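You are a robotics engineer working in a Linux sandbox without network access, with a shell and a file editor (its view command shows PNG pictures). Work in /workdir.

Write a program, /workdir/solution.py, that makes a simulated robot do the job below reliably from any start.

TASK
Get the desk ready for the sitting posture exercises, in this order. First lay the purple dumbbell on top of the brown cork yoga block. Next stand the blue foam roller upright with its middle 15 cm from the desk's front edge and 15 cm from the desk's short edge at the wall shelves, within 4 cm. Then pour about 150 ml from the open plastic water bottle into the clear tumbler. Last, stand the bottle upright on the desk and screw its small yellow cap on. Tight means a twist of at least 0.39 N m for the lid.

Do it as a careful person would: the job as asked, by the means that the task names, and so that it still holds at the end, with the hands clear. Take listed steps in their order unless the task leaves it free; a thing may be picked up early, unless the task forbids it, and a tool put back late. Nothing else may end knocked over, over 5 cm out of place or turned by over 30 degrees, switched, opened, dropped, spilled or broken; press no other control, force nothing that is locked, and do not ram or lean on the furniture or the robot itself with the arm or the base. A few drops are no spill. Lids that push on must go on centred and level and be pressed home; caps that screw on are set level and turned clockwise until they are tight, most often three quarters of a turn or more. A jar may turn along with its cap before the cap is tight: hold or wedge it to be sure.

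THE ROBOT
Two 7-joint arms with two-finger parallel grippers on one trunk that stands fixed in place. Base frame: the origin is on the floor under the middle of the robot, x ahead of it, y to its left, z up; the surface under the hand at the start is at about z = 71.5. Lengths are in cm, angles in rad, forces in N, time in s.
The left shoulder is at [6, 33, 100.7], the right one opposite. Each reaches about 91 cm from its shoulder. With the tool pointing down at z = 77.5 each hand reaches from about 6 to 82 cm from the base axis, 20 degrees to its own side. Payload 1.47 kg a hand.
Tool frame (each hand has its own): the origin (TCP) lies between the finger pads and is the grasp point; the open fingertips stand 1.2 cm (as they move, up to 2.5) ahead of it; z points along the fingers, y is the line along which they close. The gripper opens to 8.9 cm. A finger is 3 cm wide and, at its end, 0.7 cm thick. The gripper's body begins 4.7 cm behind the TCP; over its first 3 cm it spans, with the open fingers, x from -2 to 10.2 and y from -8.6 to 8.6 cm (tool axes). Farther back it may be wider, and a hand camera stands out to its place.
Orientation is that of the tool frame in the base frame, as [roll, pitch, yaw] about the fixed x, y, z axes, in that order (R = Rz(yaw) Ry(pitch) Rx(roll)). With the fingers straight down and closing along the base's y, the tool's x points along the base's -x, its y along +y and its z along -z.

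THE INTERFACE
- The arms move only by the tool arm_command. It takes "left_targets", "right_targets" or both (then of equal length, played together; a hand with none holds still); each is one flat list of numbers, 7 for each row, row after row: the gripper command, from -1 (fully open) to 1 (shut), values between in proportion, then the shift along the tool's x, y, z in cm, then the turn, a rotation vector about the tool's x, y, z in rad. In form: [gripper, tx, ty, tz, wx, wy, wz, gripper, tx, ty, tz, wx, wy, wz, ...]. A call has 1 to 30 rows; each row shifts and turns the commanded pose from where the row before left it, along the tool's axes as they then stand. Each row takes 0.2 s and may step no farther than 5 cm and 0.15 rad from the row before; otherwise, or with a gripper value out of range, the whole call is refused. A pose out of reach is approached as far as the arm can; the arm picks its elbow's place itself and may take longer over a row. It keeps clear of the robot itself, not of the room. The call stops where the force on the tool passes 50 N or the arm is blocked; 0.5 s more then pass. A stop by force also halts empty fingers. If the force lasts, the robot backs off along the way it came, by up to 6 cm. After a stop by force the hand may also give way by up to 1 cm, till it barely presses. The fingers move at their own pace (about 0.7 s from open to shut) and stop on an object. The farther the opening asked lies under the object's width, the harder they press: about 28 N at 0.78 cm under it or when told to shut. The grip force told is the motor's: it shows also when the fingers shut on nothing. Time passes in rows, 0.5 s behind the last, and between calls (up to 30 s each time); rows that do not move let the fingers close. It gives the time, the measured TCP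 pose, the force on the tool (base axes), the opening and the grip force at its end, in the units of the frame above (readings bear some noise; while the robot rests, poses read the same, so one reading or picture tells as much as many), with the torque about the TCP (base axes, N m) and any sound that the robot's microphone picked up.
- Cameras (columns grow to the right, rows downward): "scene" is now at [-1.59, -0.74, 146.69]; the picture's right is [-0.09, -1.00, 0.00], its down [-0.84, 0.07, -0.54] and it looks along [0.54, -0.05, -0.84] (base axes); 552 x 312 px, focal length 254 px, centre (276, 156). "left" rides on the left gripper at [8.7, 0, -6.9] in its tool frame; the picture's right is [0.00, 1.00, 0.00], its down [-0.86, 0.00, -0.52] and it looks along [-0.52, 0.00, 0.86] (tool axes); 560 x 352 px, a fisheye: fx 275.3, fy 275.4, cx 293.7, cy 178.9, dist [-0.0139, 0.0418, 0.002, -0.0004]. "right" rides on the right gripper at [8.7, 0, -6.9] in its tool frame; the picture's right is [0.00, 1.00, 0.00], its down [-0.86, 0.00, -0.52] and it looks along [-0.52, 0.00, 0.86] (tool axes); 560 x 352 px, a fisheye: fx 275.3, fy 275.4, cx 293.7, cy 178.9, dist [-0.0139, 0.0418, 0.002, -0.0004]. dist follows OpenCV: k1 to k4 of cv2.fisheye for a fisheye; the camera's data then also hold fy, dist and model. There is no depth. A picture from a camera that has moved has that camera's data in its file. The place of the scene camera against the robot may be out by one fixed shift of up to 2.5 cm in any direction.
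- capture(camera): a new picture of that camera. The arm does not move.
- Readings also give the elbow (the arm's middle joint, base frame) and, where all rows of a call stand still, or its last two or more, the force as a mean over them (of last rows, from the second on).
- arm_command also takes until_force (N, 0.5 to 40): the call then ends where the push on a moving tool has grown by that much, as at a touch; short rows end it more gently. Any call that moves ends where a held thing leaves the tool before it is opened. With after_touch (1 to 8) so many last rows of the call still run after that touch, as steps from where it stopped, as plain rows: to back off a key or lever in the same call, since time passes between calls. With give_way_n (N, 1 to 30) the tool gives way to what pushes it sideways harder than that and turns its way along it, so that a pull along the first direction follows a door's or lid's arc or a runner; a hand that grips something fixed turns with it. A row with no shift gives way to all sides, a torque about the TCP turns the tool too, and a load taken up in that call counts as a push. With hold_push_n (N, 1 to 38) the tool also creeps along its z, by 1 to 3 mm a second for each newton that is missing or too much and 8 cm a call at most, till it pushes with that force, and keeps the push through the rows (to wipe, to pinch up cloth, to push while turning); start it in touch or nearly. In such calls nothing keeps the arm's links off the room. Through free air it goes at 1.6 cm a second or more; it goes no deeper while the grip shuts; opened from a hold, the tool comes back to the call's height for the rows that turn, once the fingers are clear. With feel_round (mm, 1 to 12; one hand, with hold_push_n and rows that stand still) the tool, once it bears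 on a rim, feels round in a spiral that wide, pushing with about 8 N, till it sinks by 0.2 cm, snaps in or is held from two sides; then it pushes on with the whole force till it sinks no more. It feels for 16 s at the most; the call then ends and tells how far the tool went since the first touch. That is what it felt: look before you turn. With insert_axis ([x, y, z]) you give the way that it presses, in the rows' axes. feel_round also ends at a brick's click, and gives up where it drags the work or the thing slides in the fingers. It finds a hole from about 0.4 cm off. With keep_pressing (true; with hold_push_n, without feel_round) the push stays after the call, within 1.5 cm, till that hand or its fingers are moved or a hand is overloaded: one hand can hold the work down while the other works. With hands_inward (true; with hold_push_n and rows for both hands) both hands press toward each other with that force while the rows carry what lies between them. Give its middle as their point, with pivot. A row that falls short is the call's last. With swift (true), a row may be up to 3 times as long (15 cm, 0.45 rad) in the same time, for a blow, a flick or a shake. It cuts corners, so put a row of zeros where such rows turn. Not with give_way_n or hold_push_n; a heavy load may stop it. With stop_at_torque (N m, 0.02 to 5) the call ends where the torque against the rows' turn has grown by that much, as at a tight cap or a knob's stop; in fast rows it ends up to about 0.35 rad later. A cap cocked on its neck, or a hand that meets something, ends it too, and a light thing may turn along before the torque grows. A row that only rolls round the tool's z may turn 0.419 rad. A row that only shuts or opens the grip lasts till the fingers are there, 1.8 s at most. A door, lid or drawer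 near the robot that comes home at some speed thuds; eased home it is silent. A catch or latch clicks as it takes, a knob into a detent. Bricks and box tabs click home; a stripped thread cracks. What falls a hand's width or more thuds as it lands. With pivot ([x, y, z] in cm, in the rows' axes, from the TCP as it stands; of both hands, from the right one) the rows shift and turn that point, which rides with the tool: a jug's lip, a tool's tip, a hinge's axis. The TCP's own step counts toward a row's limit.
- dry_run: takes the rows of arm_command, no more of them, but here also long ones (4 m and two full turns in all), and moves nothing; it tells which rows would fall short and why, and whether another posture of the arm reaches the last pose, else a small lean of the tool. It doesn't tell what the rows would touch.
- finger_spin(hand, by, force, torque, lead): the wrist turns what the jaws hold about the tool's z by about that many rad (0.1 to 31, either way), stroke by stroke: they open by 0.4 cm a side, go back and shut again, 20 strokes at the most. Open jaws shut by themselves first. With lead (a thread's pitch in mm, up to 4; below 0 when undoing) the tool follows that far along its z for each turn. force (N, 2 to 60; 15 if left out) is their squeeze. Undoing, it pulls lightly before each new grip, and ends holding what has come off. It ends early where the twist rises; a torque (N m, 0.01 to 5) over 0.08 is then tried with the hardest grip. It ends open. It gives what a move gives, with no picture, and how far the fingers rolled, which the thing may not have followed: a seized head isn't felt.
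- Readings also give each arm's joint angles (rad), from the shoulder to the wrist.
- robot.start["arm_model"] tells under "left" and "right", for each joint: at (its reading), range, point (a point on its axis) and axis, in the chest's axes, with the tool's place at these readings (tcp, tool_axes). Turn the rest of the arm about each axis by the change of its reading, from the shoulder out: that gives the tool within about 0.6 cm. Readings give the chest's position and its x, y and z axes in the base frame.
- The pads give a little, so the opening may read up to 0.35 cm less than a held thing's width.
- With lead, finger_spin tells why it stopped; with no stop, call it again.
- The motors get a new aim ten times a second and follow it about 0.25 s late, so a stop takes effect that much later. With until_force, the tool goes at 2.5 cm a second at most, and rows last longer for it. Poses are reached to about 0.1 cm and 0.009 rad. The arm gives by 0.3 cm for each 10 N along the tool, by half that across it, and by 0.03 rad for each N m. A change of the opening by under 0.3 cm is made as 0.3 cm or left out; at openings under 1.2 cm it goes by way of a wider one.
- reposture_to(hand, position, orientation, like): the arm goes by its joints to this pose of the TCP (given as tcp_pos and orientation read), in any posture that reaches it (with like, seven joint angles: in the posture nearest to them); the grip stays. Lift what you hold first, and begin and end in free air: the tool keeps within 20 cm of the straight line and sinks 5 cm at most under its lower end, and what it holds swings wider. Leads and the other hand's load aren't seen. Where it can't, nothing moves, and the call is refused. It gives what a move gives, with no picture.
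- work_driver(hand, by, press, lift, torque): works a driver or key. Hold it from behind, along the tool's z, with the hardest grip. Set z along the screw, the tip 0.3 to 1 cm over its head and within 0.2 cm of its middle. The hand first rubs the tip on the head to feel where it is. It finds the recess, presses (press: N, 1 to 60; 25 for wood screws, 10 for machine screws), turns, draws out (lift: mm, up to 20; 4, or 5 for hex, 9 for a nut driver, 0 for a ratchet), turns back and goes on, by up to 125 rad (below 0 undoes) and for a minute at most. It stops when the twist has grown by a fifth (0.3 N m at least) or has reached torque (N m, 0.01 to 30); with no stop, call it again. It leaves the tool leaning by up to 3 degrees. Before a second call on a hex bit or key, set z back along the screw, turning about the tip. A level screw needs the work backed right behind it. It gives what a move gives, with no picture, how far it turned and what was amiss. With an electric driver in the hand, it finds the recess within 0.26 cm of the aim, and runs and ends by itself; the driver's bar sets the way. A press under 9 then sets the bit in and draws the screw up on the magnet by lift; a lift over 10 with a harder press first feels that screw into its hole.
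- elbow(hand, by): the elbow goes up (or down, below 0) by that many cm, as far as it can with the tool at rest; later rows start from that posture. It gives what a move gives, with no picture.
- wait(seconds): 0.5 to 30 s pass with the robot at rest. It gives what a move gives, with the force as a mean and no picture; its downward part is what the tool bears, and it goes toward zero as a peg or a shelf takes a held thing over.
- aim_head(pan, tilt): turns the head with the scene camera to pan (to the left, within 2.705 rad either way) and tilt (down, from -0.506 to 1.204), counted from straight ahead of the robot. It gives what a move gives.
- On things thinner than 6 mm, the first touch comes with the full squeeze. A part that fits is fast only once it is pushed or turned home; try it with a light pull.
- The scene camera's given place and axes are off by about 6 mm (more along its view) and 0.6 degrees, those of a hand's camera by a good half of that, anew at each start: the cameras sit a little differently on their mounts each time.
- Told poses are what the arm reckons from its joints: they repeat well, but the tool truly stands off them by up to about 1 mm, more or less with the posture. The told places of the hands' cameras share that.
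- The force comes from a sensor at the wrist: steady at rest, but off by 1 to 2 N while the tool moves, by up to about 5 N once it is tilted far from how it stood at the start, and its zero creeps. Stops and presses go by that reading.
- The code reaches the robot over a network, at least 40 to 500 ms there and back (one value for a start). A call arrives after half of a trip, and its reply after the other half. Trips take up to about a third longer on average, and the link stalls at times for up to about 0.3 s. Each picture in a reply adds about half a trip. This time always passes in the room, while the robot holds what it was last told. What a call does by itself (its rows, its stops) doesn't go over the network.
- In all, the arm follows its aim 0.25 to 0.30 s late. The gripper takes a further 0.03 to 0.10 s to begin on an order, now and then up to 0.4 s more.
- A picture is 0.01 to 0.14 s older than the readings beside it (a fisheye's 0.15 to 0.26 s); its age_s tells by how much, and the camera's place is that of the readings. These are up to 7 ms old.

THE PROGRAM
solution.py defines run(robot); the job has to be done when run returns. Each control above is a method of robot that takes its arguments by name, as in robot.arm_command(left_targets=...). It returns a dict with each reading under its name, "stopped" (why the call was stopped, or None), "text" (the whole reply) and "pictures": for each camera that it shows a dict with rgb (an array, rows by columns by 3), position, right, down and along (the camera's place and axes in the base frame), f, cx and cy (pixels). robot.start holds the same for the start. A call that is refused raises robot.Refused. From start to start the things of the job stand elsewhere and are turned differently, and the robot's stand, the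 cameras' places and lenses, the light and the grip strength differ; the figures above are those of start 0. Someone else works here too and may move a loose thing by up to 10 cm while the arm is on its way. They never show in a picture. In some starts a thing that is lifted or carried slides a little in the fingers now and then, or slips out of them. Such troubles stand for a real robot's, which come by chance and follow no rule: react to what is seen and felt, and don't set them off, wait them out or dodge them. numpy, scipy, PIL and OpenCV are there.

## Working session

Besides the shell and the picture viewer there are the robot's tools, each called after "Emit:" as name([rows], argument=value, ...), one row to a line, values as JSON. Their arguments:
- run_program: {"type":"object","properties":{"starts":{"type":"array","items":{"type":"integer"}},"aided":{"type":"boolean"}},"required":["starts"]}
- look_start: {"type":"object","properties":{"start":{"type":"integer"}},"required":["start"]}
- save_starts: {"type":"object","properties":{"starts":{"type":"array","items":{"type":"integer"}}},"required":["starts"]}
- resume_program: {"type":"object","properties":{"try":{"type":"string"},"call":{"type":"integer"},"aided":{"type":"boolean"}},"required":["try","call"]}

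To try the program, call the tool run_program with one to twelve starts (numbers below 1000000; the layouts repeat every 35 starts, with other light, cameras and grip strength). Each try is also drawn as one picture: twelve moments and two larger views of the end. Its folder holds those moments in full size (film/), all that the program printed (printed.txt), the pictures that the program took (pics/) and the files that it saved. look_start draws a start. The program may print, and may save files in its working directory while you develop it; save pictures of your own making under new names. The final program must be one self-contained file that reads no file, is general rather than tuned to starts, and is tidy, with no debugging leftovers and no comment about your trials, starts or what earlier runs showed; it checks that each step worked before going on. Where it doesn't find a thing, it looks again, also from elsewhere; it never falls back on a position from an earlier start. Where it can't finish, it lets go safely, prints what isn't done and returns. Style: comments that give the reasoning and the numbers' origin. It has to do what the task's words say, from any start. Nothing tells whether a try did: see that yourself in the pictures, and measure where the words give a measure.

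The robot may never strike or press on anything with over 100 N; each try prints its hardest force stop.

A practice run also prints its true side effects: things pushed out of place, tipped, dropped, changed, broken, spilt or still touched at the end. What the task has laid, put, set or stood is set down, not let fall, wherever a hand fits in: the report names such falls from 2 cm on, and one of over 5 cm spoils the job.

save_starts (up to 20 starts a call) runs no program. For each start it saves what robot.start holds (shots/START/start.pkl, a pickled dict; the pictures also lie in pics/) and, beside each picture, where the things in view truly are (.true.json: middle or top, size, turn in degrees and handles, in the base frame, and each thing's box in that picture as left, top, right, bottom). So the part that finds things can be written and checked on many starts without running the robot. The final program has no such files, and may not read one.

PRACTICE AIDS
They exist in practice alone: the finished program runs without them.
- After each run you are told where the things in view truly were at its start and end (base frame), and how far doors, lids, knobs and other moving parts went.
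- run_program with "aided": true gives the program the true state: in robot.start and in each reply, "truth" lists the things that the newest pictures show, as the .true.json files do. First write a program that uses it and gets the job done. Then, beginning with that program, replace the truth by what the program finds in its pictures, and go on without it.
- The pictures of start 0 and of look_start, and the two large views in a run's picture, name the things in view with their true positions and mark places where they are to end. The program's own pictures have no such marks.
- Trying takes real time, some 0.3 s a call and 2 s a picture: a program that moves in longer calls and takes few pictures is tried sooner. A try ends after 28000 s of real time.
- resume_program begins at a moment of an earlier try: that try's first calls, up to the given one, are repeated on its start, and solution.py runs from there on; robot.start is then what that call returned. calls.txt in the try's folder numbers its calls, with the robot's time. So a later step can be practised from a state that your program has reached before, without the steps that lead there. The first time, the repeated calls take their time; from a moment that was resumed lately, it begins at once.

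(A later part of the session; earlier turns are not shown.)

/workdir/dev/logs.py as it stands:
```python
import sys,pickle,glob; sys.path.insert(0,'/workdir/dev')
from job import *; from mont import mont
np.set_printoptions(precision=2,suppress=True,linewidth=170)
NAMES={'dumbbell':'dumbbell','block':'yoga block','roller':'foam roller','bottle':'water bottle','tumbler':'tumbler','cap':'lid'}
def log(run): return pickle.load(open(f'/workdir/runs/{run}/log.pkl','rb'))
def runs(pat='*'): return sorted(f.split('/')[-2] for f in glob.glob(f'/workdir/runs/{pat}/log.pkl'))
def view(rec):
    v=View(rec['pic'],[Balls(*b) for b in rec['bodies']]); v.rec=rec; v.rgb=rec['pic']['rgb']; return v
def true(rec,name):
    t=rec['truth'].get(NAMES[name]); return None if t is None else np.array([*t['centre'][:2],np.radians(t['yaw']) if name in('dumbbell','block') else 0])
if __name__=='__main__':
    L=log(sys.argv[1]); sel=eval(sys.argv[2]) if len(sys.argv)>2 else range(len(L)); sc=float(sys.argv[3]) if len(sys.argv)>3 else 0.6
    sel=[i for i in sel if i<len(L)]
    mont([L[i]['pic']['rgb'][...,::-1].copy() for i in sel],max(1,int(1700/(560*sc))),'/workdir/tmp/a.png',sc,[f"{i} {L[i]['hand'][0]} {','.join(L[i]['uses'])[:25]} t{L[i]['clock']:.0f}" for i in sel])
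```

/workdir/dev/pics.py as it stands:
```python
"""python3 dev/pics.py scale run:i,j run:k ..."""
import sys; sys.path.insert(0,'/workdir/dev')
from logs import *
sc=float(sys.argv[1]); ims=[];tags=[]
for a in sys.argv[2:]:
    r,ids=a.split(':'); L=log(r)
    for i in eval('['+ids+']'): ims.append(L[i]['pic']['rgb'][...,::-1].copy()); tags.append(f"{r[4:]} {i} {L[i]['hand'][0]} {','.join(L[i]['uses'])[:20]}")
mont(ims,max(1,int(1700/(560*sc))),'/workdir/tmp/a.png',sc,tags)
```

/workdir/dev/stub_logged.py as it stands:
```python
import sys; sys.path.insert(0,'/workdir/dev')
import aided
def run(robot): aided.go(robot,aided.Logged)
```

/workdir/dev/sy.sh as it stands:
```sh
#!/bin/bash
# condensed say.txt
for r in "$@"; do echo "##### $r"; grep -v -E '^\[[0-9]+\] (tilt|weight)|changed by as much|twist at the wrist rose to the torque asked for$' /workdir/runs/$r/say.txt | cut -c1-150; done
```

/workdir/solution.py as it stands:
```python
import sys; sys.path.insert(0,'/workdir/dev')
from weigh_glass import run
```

Emit:
run_program(starts=[9,1], aided=true)

```text
start 9: the program ran to its end; ended at 266 s after 215 calls; force stops 0; side effects: none; picture: runs/027_start9/film.png
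truly, at the start (base frame, cm): dumbbell middle [50.6, -2.4, 74.1], turned 1.0 degrees; yoga block middle [78.8, 32.1, 75.2], turned 179.0 degrees; foam roller middle [43.7, 20.3, 86.5], turned -80.0 degrees; desk top [71.5, -30.0, 71.5], turned -90.0 degrees; water bottle middle [46.6, -14.0, 82.1], turned -97.0 degrees; tumbler middle [33.9, -43.1, 76.1], turned 129.0 degrees; start key middle [60.7, -19.5, 75.1], slid to -0.0 (shut 0.0, open 0.2); hourglass middle [73.5, -25.5, 77.7], turned -90.0 degrees; timer dial middle [62.5, -11.5, 75.9], turned to 0.0 degrees (shut 0.0, open 270.0); stretch timer middle [62.0, -15.0, 73.3], turned -90.0 degrees; face cloth middle [71.1, -47.1, 71.8], its own corners [[55.6, -31.3, 71.8], [55.3, -61.5, 71.8], [85.7, -62.3, 71.8], [85.9, -32.1, 71.8]], 100% lying open; lid middle [34.0, -5.0, 72.1], turned -90.0 degrees
truly, at the end (base frame, cm): dumbbell middle [50.6, -2.4, 74.1], turned 1.0 degrees; yoga block middle [78.8, 32.1, 75.2], turned 179.0 degrees; foam roller middle [43.7, 20.3, 86.5], turned -80.0 degrees; desk top [71.5, -30.0, 71.5], turned -90.0 degrees; water bottle middle [46.6, -14.0, 82.1], turned -97.0 degrees; tumbler middle [33.8, -43.2, 76.1], turned 129.0 degrees; start key middle [60.7, -19.5, 75.1], slid to -0.0 (shut 0.0, open 0.2); face cloth middle [71.1, -47.1, 71.8], its own corners [[55.6, -31.3, 71.8], [55.3, -61.5, 71.8], [85.7, -62.3, 71.8], [85.9, -32.1, 71.8]], 100% lying open; lid middle [34.0, -5.0, 72.1], turned -90.0 degrees; stretch timer middle [62.0, -15.0, 73.3], turned -90.0 degrees; timer dial middle [62.5, -11.5, 75.9], turned to 0.0 degrees (shut 0.0, open 270.0); hourglass middle [73.5, -25.5, 77.7], turned -90.0 degrees
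truly, parts that move: start key slides from 0 (shut) to 2 (open) mm: -0 at the start, -0 to -0 on the way, -0 at the end; timer dial turns from 0 (shut) to 270 (open) degrees: 0 at the start, 0 to 0 on the way, 0 at the end
{'dumbbell': array([50.6 , -2.4 ,  0.02]), 'block': array([78.8 , 32.1 ,  3.12]), 'roller': array([43.7, 20.3,  0. ]), 'bottle': array([ 46.6, -14. ,   0. ]), 'tumbler': array([ 33.9, -43.1,   0. ]), 'cap': array([34., -5.,  0.])}
A [[-0.07 -0.09  0.01 -0.23 -0.21 -0.17 -0.16 -0.1 ]
 [ 0.06  0.11  0.07  0.07  0.09  0.06  0.06  0.05]] B [[-2.77 -2.69 -2.75 -2.86 -2.79 -2.77 -2.8 ]
 [ 0.09  0.07  0.08  0.1   0.08  0.11  0.1 ]] weight [2.69 2.65 2.64 2.64 2.6  2.61 2.67] mean 2.643 +- 0.012

start 1: the program ran to its end; ended at 270 s after 215 calls; force stops 0; side effects: none; picture: runs/027_start1/film.png
truly, at the start (base frame, cm): dumbbell middle [44.2, 0.1, 74.1], turned -163.0 degrees; yoga block middle [74.1, 35.4, 75.2], turned -137.0 degrees; foam roller middle [45.7, 15.3, 86.5], turned -99.0 degrees; desk top [66.5, -30.0, 71.5], turned -90.0 degrees; water bottle middle [45.8, -10.5, 82.1], turned -88.0 degrees; tumbler middle [33.7, -44.8, 76.1], turned 41.0 degrees; massage ball middle [61.0, 12.0, 75.2], turned -90.0 degrees; start key middle [55.7, -19.5, 75.1], slid to -0.0 (shut 0.0, open 0.2); massage ball middle [61.0, 4.0, 75.2], turned -90.0 degrees; timer dial middle [57.4, -11.6, 75.9], turned to 0.0 degrees (shut 0.0, open 270.0); ball tray middle [61.0, 8.0, 73.0], turned -90.0 degrees; stretch timer middle [57.0, -15.0, 73.3], turned -90.0 degrees; hourglass middle [68.5, -25.5, 77.7], turned -90.0 degrees; lid middle [29.0, -5.0, 72.1], turned -90.0 degrees; resistance tube grip middle [69.8, 14.6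, 72.8], turned -90.0 degrees
truly, at the end (base frame, cm): dumbbell middle [44.2, 0.1, 74.1], turned -163.0 degrees; yoga block middle [74.1, 35.4, 75.2], turned -137.0 degrees; foam roller middle [45.7, 15.3, 86.5], turned -99.0 degrees; desk top [66.5, -30.0, 71.5], turned -90.0 degrees; water bottle middle [45.8, -10.5, 82.1], turned -88.0 degrees; tumbler middle [33.9, -44.8, 76.1], turned 40.0 degrees; face cloth middle [66.1, -47.1, 71.8], its own corners [[50.6, -31.3, 71.8], [50.3, -61.5, 71.8], [80.7, -62.3, 71.8], [80.9, -32.1, 71.8]], 100% lying open; start key middle [55.7, -19.5, 75.1], slid to -0.0 (shut 0.0, open 0.2); massage ball middle [61.0, 12.0, 75.2], turned -90.0 degrees; stretch timer middle [57.0, -15.0, 73.3], turned -90.0 degrees; massage ball middle [61.0, 4.0, 75.2], turned -90.0 degrees; hourglass middle [68.5, -25.5, 77.7], turned -90.0 degrees; ball tray middle [61.0, 8.0, 73.0], turned -90.0 degrees; lid middle [29.0, -5.0, 72.1], turned -90.0 degrees; timer dial middle [57.4, -11.6, 75.9], turned to 0.0 degrees (shut 0.0, open 270.0); resistance tube grip middle [69.8, 14.6, 72.8], turned -90.0 degrees
truly, parts that move: start key slides from 0 (shut) to 2 (open) mm: -0 at the start, -0 to -0 on the way, -0 at the end; timer dial turns from 0 (shut) to 270 (open) degrees: 0 at the start, 0 to 0 on the way, 0 at the end
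{'dumbbell': array([44.2 ,  0.1 , -2.84]), 'block': array([74.1 , 35.4 , -2.39]), 'roller': array([45.7, 15.3,  0. ]), 'bottle': array([ 45.8, -10.5,   0. ]), 'tumbler': array([ 33.7, -44.8,   0. ]), 'cap': array([29., -5.,  0.])}
A [[-0.    0.02  0.04 -0.16  0.12  0.24  0.07 -0.01]
 [ 0.07  0.08  0.13  0.04  0.04  0.13  0.19  0.11]] B [[-2.57 -2.51 -2.67 -2.75 -2.43 -2.56 -2.72]
 [ 0.14  0.12  0.12  0.14  0.06  0.09  0.07]] weight [2.58 2.54 2.61 2.73 2.6  2.72 2.75] mean 2.646 +- 0.032
```

Emit:
resume_program(try="025_start1", call=285, aided=true)

```text
start 1: the program ran to its end; ended at 810 s after 216 calls; force stops 0; side effects: none; picture: runs/028_start1/film.png
truly, at the start (base frame, cm): dumbbell middle [44.2, 0.1, 74.1], turned -163.0 degrees; yoga block middle [74.1, 35.4, 75.2], turned -137.0 degrees; foam roller middle [45.7, 15.3, 86.5], turned -99.0 degrees; desk top [66.5, -30.0, 71.5], turned -90.0 degrees; water bottle middle [45.8, -10.5, 82.1], turned -88.0 degrees; tumbler middle [33.7, -44.8, 76.1], turned 41.0 degrees; massage ball middle [61.0, 12.0, 75.2], turned -90.0 degrees; start key middle [55.7, -19.5, 75.1], slid to -0.0 (shut 0.0, open 0.2); massage ball middle [61.0, 4.0, 75.2], turned -90.0 degrees; timer dial middle [57.4, -11.6, 75.9], turned to 0.0 degrees (shut 0.0, open 270.0); ball tray middle [61.0, 8.0, 73.0], turned -90.0 degrees; stretch timer middle [57.0, -15.0, 73.3], turned -90.0 degrees; hourglass middle [68.5, -25.5, 77.7], turned -90.0 degrees; lid middle [29.0, -5.0, 72.1], turned -90.0 degrees; resistance tube grip middle [69.8, 14.6, 72.8], turned -90.0 degrees
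truly, at the end (base frame, cm): dumbbell middle [75.4, 36.1, 81.6], turned -137.0 degrees; yoga block middle [74.1, 35.4, 75.2], turned -137.0 degrees; foam roller middle [39.5, 30.5, 86.5], turned -89.0 degrees; desk top [66.5, -30.0, 71.5], turned -90.0 degrees; water bottle middle [46.2, -13.7, 82.1], turned -81.0 degrees; tumbler middle [33.8, -45.0, 76.1], turned 42.0 degrees; lid middle [46.2, -13.7, 92.5], turned 12.0 degrees; timer dial middle [57.4, -11.6, 75.9], turned to 0.0 degrees (shut 0.0, open 270.0); start key middle [55.7, -19.5, 75.1], slid to -0.0 (shut 0.0, open 0.2); stretch timer middle [57.0, -15.0, 73.3], turned -90.0 degrees; massage ball middle [61.0, 4.0, 75.2], turned -90.0 degrees; face cloth middle [66.1, -47.1, 71.8], its own corners [[50.6, -31.3, 71.8], [50.3, -61.5, 71.8], [80.7, -62.3, 71.8], [80.9, -32.1, 71.8]], 100% lying open; massage ball middle [61.0, 12.0, 75.2], turned -90.0 degrees; ball tray middle [61.0, 8.0, 73.0], turned -90.0 degrees; hourglass middle [68.5, -25.5, 77.7], turned -90.0 degrees; resistance tube grip middle [69.8, 14.6, 72.8], turned -90.0 degrees
truly, parts that move: start key slides from 0 (shut) to 2 (open) mm: -0 at the start, -0 to -0 on the way, -0 at the end; timer dial turns from 0 (shut) to 270 (open) degrees: 0 at the start, 0 to 0 on the way, 0 at the end; left pedal turns from 0 (shut) to 360 (open) degrees: -0 at the start, -0 to -0 on the way, -0 at the end; counter reset key slides from 0 (shut) to 2 (open) mm: -0 at the start, -0 to -0 on the way, -0 at the end; brake knob turns from 0 (shut) to 180 (open) degrees: 0 at the start, 0 to 0 on the way, 0 at the end; pedal crank turns from 0 (shut) to 360 (open) degrees: 0 at the start, 0 to 0 on the way, 0 at the end
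{'dumbbell': array([75.4 , 36.1 , -2.39]), 'block': array([74.1 , 35.4 , -2.39]), 'roller': array([39.5, 30.5,  0. ]), 'bottle': array([ 46.2, -13.7,   0. ]), 'tumbler': array([ 33.7, -44.8,   0. ])}
A [[-0.24 -0.35 -0.41 -0.45 -0.66 -0.8  -0.88 -0.82]
 [ 0.15  0.04  0.11  0.11  0.1   0.13  0.11  0.11]] B [[ 7.29 -4.49 -4.55 -4.67 -4.71 -4.87 -4.86]
 [ 6.59  0.12  0.13  0.14  0.17  0.08  0.15]] weight [-7.58  4.1   4.12  4.12  3.98  4.03  4.01] mean 2.398 +- 1.664
```

Emit:
resume_program(try="025_start2", call=323, aided=true)

```text
start 2: the program ran to its end; ended at 831 s after 215 calls; force stops 0; side effects: none; picture: runs/029_start2/film.png
truly, at the start (base frame, cm): dumbbell middle [39.5, 8.1, 74.1], turned -3.0 degrees; yoga block middle [82.9, 38.1, 75.2], turned -8.0 degrees; foam roller middle [41.6, 27.3, 86.5], turned 46.0 degrees; desk top [71.5, -25.0, 71.5], turned -90.0 degrees; water bottle middle [35.3, -14.6, 82.1], turned 100.0 degrees; tumbler middle [41.4, -32.3, 76.1], turned 17.0 degrees; hourglass middle [73.5, -20.5, 77.7], turned -90.0 degrees; start key middle [60.7, -14.5, 75.1], slid to -0.0 (shut 0.0, open 0.2); face cloth middle [71.1, -42.1, 71.8], its own corners [[55.6, -26.3, 71.8], [55.3, -56.5, 71.8], [85.7, -57.3, 71.8], [85.9, -27.1, 71.8]], 100% lying open; lid middle [34.0, 0.0, 72.1], turned -90.0 degrees; stretch timer middle [62.0, -10.0, 73.3], turned -90.0 degrees; timer dial middle [62.5, -6.5, 75.9], turned to 0.0 degrees (shut 0.0, open 270.0); left pedal middle [72.0, -68.8, 89.6], turned to -0.0 degrees (shut 0.0, open 360.0)
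truly, at the end (base frame, cm): dumbbell middle [84.6, 38.2, 81.6], turned -8.0 degrees; yoga block middle [82.9, 38.1, 75.2], turned -8.0 degrees; foam roller middle [43.4, 34.7, 86.5], turned 51.0 degrees; desk top [71.5, -25.0, 71.5], turned -90.0 degrees; water bottle middle [48.9, -12.6, 82.1], turned -180.0 degrees; tumbler middle [41.3, -32.3, 76.1], turned 17.0 degrees; lid middle [48.9, -12.6, 92.5], turned -164.0 degrees; start key middle [60.7, -14.5, 75.1], slid to -0.0 (shut 0.0, open 0.2); stretch timer middle [62.0, -10.0, 73.3], turned -90.0 degrees; timer dial middle [62.5, -6.5, 75.9], turned to 0.0 degrees (shut 0.0, open 270.0); face cloth middle [71.1, -42.1, 71.8], its own corners [[55.6, -26.3, 71.8], [55.3, -56.5, 71.8], [85.7, -57.3, 71.8], [85.9, -27.1, 71.8]], 100% lying open; hourglass middle [73.5, -20.5, 77.7], turned -90.0 degrees; massage ball middle [66.0, 9.0, 75.2], turned -90.0 degrees; massage ball middle [66.0, 17.0, 75.2], turned -90.0 degrees; ball tray middle [66.0, 13.0, 73.0], turned -90.0 degrees
truly, parts that move: start key slides from 0 (shut) to 2 (open) mm: -0 at the start, -0 to -0 on the way, -0 at the end; timer dial turns from 0 (shut) to 270 (open) degrees: 0 at the start, 0 to 0 on the way, 0 at the end; left pedal turns from 0 (shut) to 360 (open) degrees: -0 at the start, -0 to -0 on the way, -0 at the end; spray bottle trigger turns from 0 (shut) to 20 (open) degrees: -0 at the start, -0 to -0 on the way, -0 at the end
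{'dumbbell': array([84.6 , 38.2 , -0.14]), 'block': array([82.9 , 38.1 , -0.14]), 'roller': array([43.4, 34.7,  0. ]), 'bottle': array([ 48.9, -12.6,   0. ]), 'tumbler': array([ 41.4, -32.3,   0. ])}
A [[-0.12 -0.08  0.02 -0.18 -0.17 -0.36 -0.33 -0.15]
 [ 0.07  0.06  0.09  0.04  0.12  0.06  0.06  0.05]] B [[-4.18 -4.07 -4.15 -4.29 -4.42 -4.41 -4.33]
 [ 0.04  0.03  0.06  0.04  0.05  0.05  0.07]] weight [4.08 4.04 4.07 4.12 4.15 4.06 4.09] mean 4.086 +- 0.015
```

```bash
cd /workdir; for r in 025_start1 025_start2 025_start6 025_start10 025_start11; do echo $r; tail -1 runs/$r/calls.txt; grep -E 'WEIGHED|tilt .* ml' runs/$r/say.txt | tail -9; done
```

```text
025_start1
285 532.0 s capture
[354] tilt 89.5 ml 74 flow 11.7 level [3.02 0.07] # 58
[355] tilt 90.6 ml 101 flow 17.2 level [3.7  0.07] # 59
[357] tilt 90.6 ml 117 flow 10.1 level [4.1  0.07] # 60
[358] tilt 90.6 ml 130 flow 8.1 level [4.42 0.07] # 61
[360] tilt 90.6 ml 140 flow 6.1 level [4.66 0.07] # 62
[362] tilt 90.6 ml 143 flow 2.0 level [4.74 0.08] # 63
[363] tilt 91.1 ml 147 flow 2.0 level [4.82 0.08] # 64
[367] tilt 91.1 ml 147 flow None level [4.82 0.07] # 65
[398] WEIGHED 147 -1.249 0.18
025_start2
323 582.9 s capture
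[392] tilt 83.7 ml 48 flow 17.4 level [2.38 0.07] # 65
[393] tilt 83.7 ml 56 flow 6.2 level [2.58 0.07] # 66
[395] tilt 84.8 ml 67 flow 8.7 level [2.86 0.07] # 67
[396] tilt 85.9 ml 85 flow 13.7 level [3.3  0.07] # 68
[397] tilt 87.1 ml 108 flow 17.4 level [3.86 0.07] # 69
[399] tilt 87.1 ml 127 flow 13.9 level [4.34 0.07] # 70
[400] tilt 87.1 ml 140 flow 10.0 level [4.66 0.07] # 71
[404] tilt 87.1 ml 143 flow None level [4.74 0.08] # 72
[430] WEIGHED 143 -3.831 0.17
025_start6
350 528.4 s capture
[358] tilt 86.1 ml 45 flow 4.4 level [2.3  0.06] # 71
[359] tilt 87.2 ml 62 flow 16.2 level [2.74 0.06] # 72
[360] tilt 87.2 ml 74 flow 11.3 level [3.02 0.07] # 73
[361] tilt 88.4 ml 88 flow 13.3 level [3.38 0.07] # 74
[362] tilt 89.5 ml 104 flow 16.2 level [3.78 0.07] # 75
[363] tilt 89.5 ml 119 flow 13.3 level [4.14 0.07] # 76
[364] tilt 89.5 ml 135 flow 16.2 level [4.54 0.08] # 77
[367] tilt 89.5 ml 140 flow None level [4.66 0.07] # 78
[392] WEIGHED 140 -2.091 0.12
025_start10
363 499.5 s capture
[366] tilt 89.1 ml 95 flow 19.1 level [3.54 0.05] # 78
[367] tilt 89.1 ml 111 flow 16.2 level [3.94 0.04] # 79
[368] tilt 89.1 ml 122 flow 11.3 level [4.22 0.05] # 80
[369] tilt 89.1 ml 129 flow 6.5 level [4.38 0.05] # 81
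[370] tilt 89.7 ml 134 flow 4.9 level [4.5  0.05] # 82
[371] tilt 90.3 ml 140 flow 5.9 level [4.66 0.05] # 83
[372] tilt 90.3 ml 148 flow 8.1 level [4.86 0.05] # 84
[375] tilt 90.3 ml 151 flow None level [4.94 0.05] # 85
[400] WEIGHED 151 -1.343 0.21
025_start11
263 418.0 s capture
[264] tilt 83.5 ml 70 flow 14.8 level [2.94 0.04] # 51
[265] tilt 84.6 ml 80 flow 8.1 level [3.18 0.04] # 52
[267] tilt 85.8 ml 103 flow 17.4 level [3.74 0.04] # 53
[268] tilt 85.8 ml 121 flow 14.9 level [4.18 0.05] # 54
[269] tilt 85.8 ml 132 flow 9.5 level [4.46 0.05] # 55
[270] tilt 85.8 ml 137 flow 4.1 level [4.58 0.05] # 56
[271] tilt 86.3 ml 145 flow 6.8 level [4.78 0.05] # 57
[275] tilt 86.3 ml 147 flow None level [4.82 0.05] # 58
[301] WEIGHED 147 -3.075 0.11
```

```bash
cd /workdir; cp dev/stub_logged.py solution.py; python3 dev/pics.py 1.0 025_start2:17,18,27 025_start4:4,5,51
```

```text
(no output)
```

View /workdir/tmp/a.png

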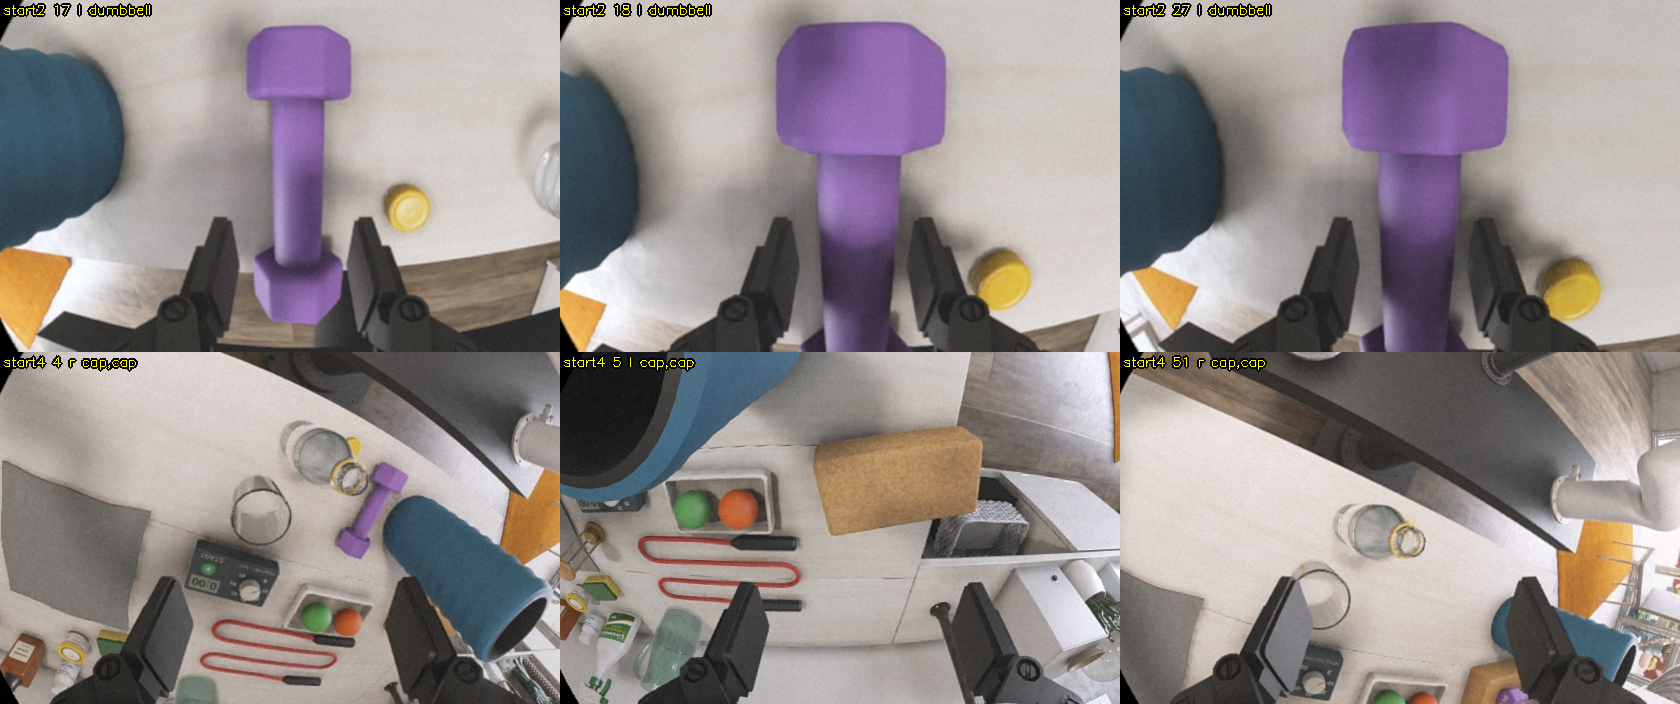

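```bash
cd /workdir; grep -E 'seat |PRINT screw' runs/02[45]*/say.txt runs/018*/say.txt | cut -c6-150; dev/sy.sh 025_start4 | head -90
```

```text
025_start1/say.txt:[487] seat lip z 0.62
025_start1/say.txt:[489] seat above z 1.22 cap-bottle [ 0.14  0.01 -0.  ] z 94.1 in hand [0.39 0.08 1.88] tilts 1 0
025_start1/say.txt:[492] seat lowered z -0.04 cap-bottle [0. 0. 0.] z 92.8 in hand [0.38 0.05 1.92] tilts 0 0
025_start1/say.txt:PRINT screw 3.7 True the twist at the wrist rose to the torque asked for
025_start10/say.txt:[466] seat lip z 0.63
025_start10/say.txt:[468] seat above z 1.23 cap-bottle [-0.08  0.06 -0.  ] z 94.0 in hand [-0.27 -0.    1.99] tilts 1 0
025_start10/say.txt:[470] seat lowered z 0.01 cap-bottle [0.06 0.08 0.  ] z 92.8 in hand [-0.18 -0.02  1.97] tilts 0 0
025_start10/say.txt:PRINT screw 4.555 True the twist at the wrist rose to the torque asked for
025_start11/say.txt:[384] seat lip z 0.56
025_start11/say.txt:[386] seat above z 1.13 cap-bottle [0. 0. 0.] z 94.1 in hand [0.35 0.04 1.79] tilts 0 1
025_start11/say.txt:[388] seat lowered z -0.20 cap-bottle [0. 0. 0.] z 92.8 in hand [0.34 0.03 1.76] tilts 0 0
025_start11/say.txt:PRINT screw 3.927 True the twist at the wrist rose to the torque asked for
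025_start2/say.txt:[510] seat lip z 0.59
025_start2/say.txt:[512] seat above z 1.17 cap-bottle [-0.07  0.07  0.  ] z 94.4 in hand [-0.08 -0.07  1.53] tilts 0 0
025_start2/say.txt:[514] seat lowered z 0.26 cap-bottle [-0.14  0.14  0.  ] z 93.5 in hand [-0.11 -0.05  1.52] tilts 0 0
025_start2/say.txt:PRINT screw 12.008 False None
025_start2/say.txt:PRINT screw 1.1 True the twist at the wrist rose to the torque asked for
025_start6/say.txt:[487] seat lip z 0.67
025_start6/say.txt:[489] seat above z 1.21 cap-bottle [-0.2  -0.11 -0.  ] z 94.0 in hand [ 0.11 -0.05  1.97] tilts 1 0
025_start6/say.txt:[491] seat lowered z 0.03 cap-bottle [-0.06 -0.08 -0.  ] z 92.8 in hand [ 0.13 -0.07  1.99] tilts 0 0
025_start6/say.txt:PRINT screw 4.346 True the twist at the wrist rose to the torque asked for
025_start9/say.txt:[410] seat lip z 0.63
025_start9/say.txt:[412] seat above z 1.24 cap-bottle [ 0.14  0.14 -0.  ] z 94.1 in hand [-0.07  0.03  1.9 ] tilts 0 0
025_start9/say.txt:[415] seat lowered z 0.63 cap-bottle [ 0.14  0.14 -0.  ] z 93.4 in hand [-0.07 -0.02  1.99] tilts 0 0
025_start9/say.txt:[420] seat felt z 0.00 cap-bottle [0. 0. 0.] z 92.8 in hand [-0.11  0.    1.96] tilts 0 0
025_start9/say.txt:PRINT screw 3.91 True the twist at the wrist rose to the torque asked for
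018_start0/say.txt:[350] seat lip z 0.59
018_start0/say.txt:[352] seat above z 1.18 cap-bottle [0. 0. 0.] z 94.0 in hand [-0.07 -0.04  1.94] tilts 0 0
018_start0/say.txt:[354] seat lowered z -0.06 cap-bottle [ 0.08  0.06 -0.  ] z 92.8 in hand [-0.02 -0.04  1.9 ] tilts 0 0
018_start0/say.txt:PRINT screw 4.416 True the twist at the wrist rose to the torque asked for
018_start31/say.txt:[314] seat lip z 0.66
018_start31/say.txt:[316] seat above z 1.25 cap-bottle [ 0.07  0.07 -0.  ] z 94.0 in hand [-0.19  0.01  2.01] tilts 0 0
018_start31/say.txt:[318] seat lowered z 0.02 cap-bottle [0. 0. 0.] z 92.8 in hand [-0.17  0.05  1.98] tilts 0 0
018_start31/say.txt:PRINT screw 4.573 True the twist at the wrist rose to the torque asked for
018_start7/say.txt:[383] seat lip z 0.61
018_start7/say.txt:[385] seat above z 1.22 cap-bottle [-0.  -0.1  0. ] z 94.1 in hand [-0.36  0.03  1.88] tilts 1 0
018_start7/say.txt:[388] seat lowered z -0.02 cap-bottle [0. 0. 0.] z 92.8 in hand [-0.37  0.06  1.94] tilts 0 0
018_start7/say.txt:PRINT screw 4.294 True the twist at the wrist rose to the torque asked for
##### 025_start4
[12] NOT FOUND cap [0, 1, 2, 3]
[12] == lay_dumbbell
[20] NOT FOUND cap [4]
[24] NOT FOUND cap [4, 5]
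[28] NOT FOUND cap [5, 6]
[34] NOT FOUND cap [6, 7]
[49] faces rolled 0 true tilt 0 # 9 
[72] prepared LayDumbbell left cost 6.6 gap 1.2 [  0.1    0.43   0.18   1.02  -0.01   1.15 -20.     0.  ]
[73] adapt LayDumbbell None [  0.14   0.44   0.21   0.3   -0.06   2.52 -16.51   0.  ]
[91] took dumbbell width 2.89 unloaded -0.24
[104] WRONG block [13, 14] [-0.2  -1.68 -0.29]
[110] lowered to 0.07
[117] == stand_roller
[133] prepared StandRoller left cost 1.0 gap 2.5 [ 0.29 -0.64  0.06 -0.72  1.48 -0.03 -0.03]
[146] took roller width 1.97 unloaded 0.06
[169] lowered to 0.1
[176] == pour
[202] prepared Pour right cost 2.3 gap 2.1 [-1.18  0.44 -0.8   1.37 -0.66  2.41]
[206] WRONG bottle [22] [ 6.39 -0.96  0.  ]
PRINT pour: no clear way on for the right arm; trying again
[225] NOT FOUND block [23, 24, 25, 26]
[225] NOT FOUND cap [23, 24, 25, 26]
[262] prepared Pour right cost 2.4 gap 2.1 [-1.18  0.44 -0.72  1.38  1.14  0.26]
[266] WRONG bottle [30] [ 6.26 -0.88  0.  ]
PRINT pour: no clear way on for the right arm; trying again
[286] NOT FOUND block [31, 32, 33, 34]
[286] NOT FOUND cap [31, 32, 33, 34]
[320] prepared Pour right cost 2.4 gap 2.1 [-1.13  0.47 -0.65  1.37 -1.6   1.17]
[324] WRONG bottle [38] [ 6.11 -1.32  0.  ]
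PRINT pour: no clear way on for the right arm; trying again
[342] NOT FOUND block [39, 40, 41, 42]
[342] NOT FOUND cap [39, 40, 41, 42]
[374] prepared Pour right cost 2.4 gap 2.1 [-1.11  0.46 -0.52  1.38 -0.52  0.29]
[378] WRONG bottle [46] [ 6.01 -1.53  0.  ]
PRINT pour: no clear way on for the right arm; trying again
[397] NOT FOUND block [47, 48, 49, 50]
[397] NOT FOUND cap [47, 48, 49, 50]
[404] NOT FOUND cap [51]
[408] NOT FOUND cap [51, 52]
[437] prepared Pour right cost 2.2 gap 2.1 [-1.27  0.46 -0.43  1.37  0.39 -2.02]
[441] WRONG bottle [56] [6.86 0.12 0.  ]
PRINT pour: no clear way on for the right arm; trying again
[459] NOT FOUND block [57, 58, 59, 60]
[459] NOT FOUND cap [57, 58, 59, 60]
PRINT Stopped: five attempts failed. Not done: the water is not poured; the cap is not screwed on.
```

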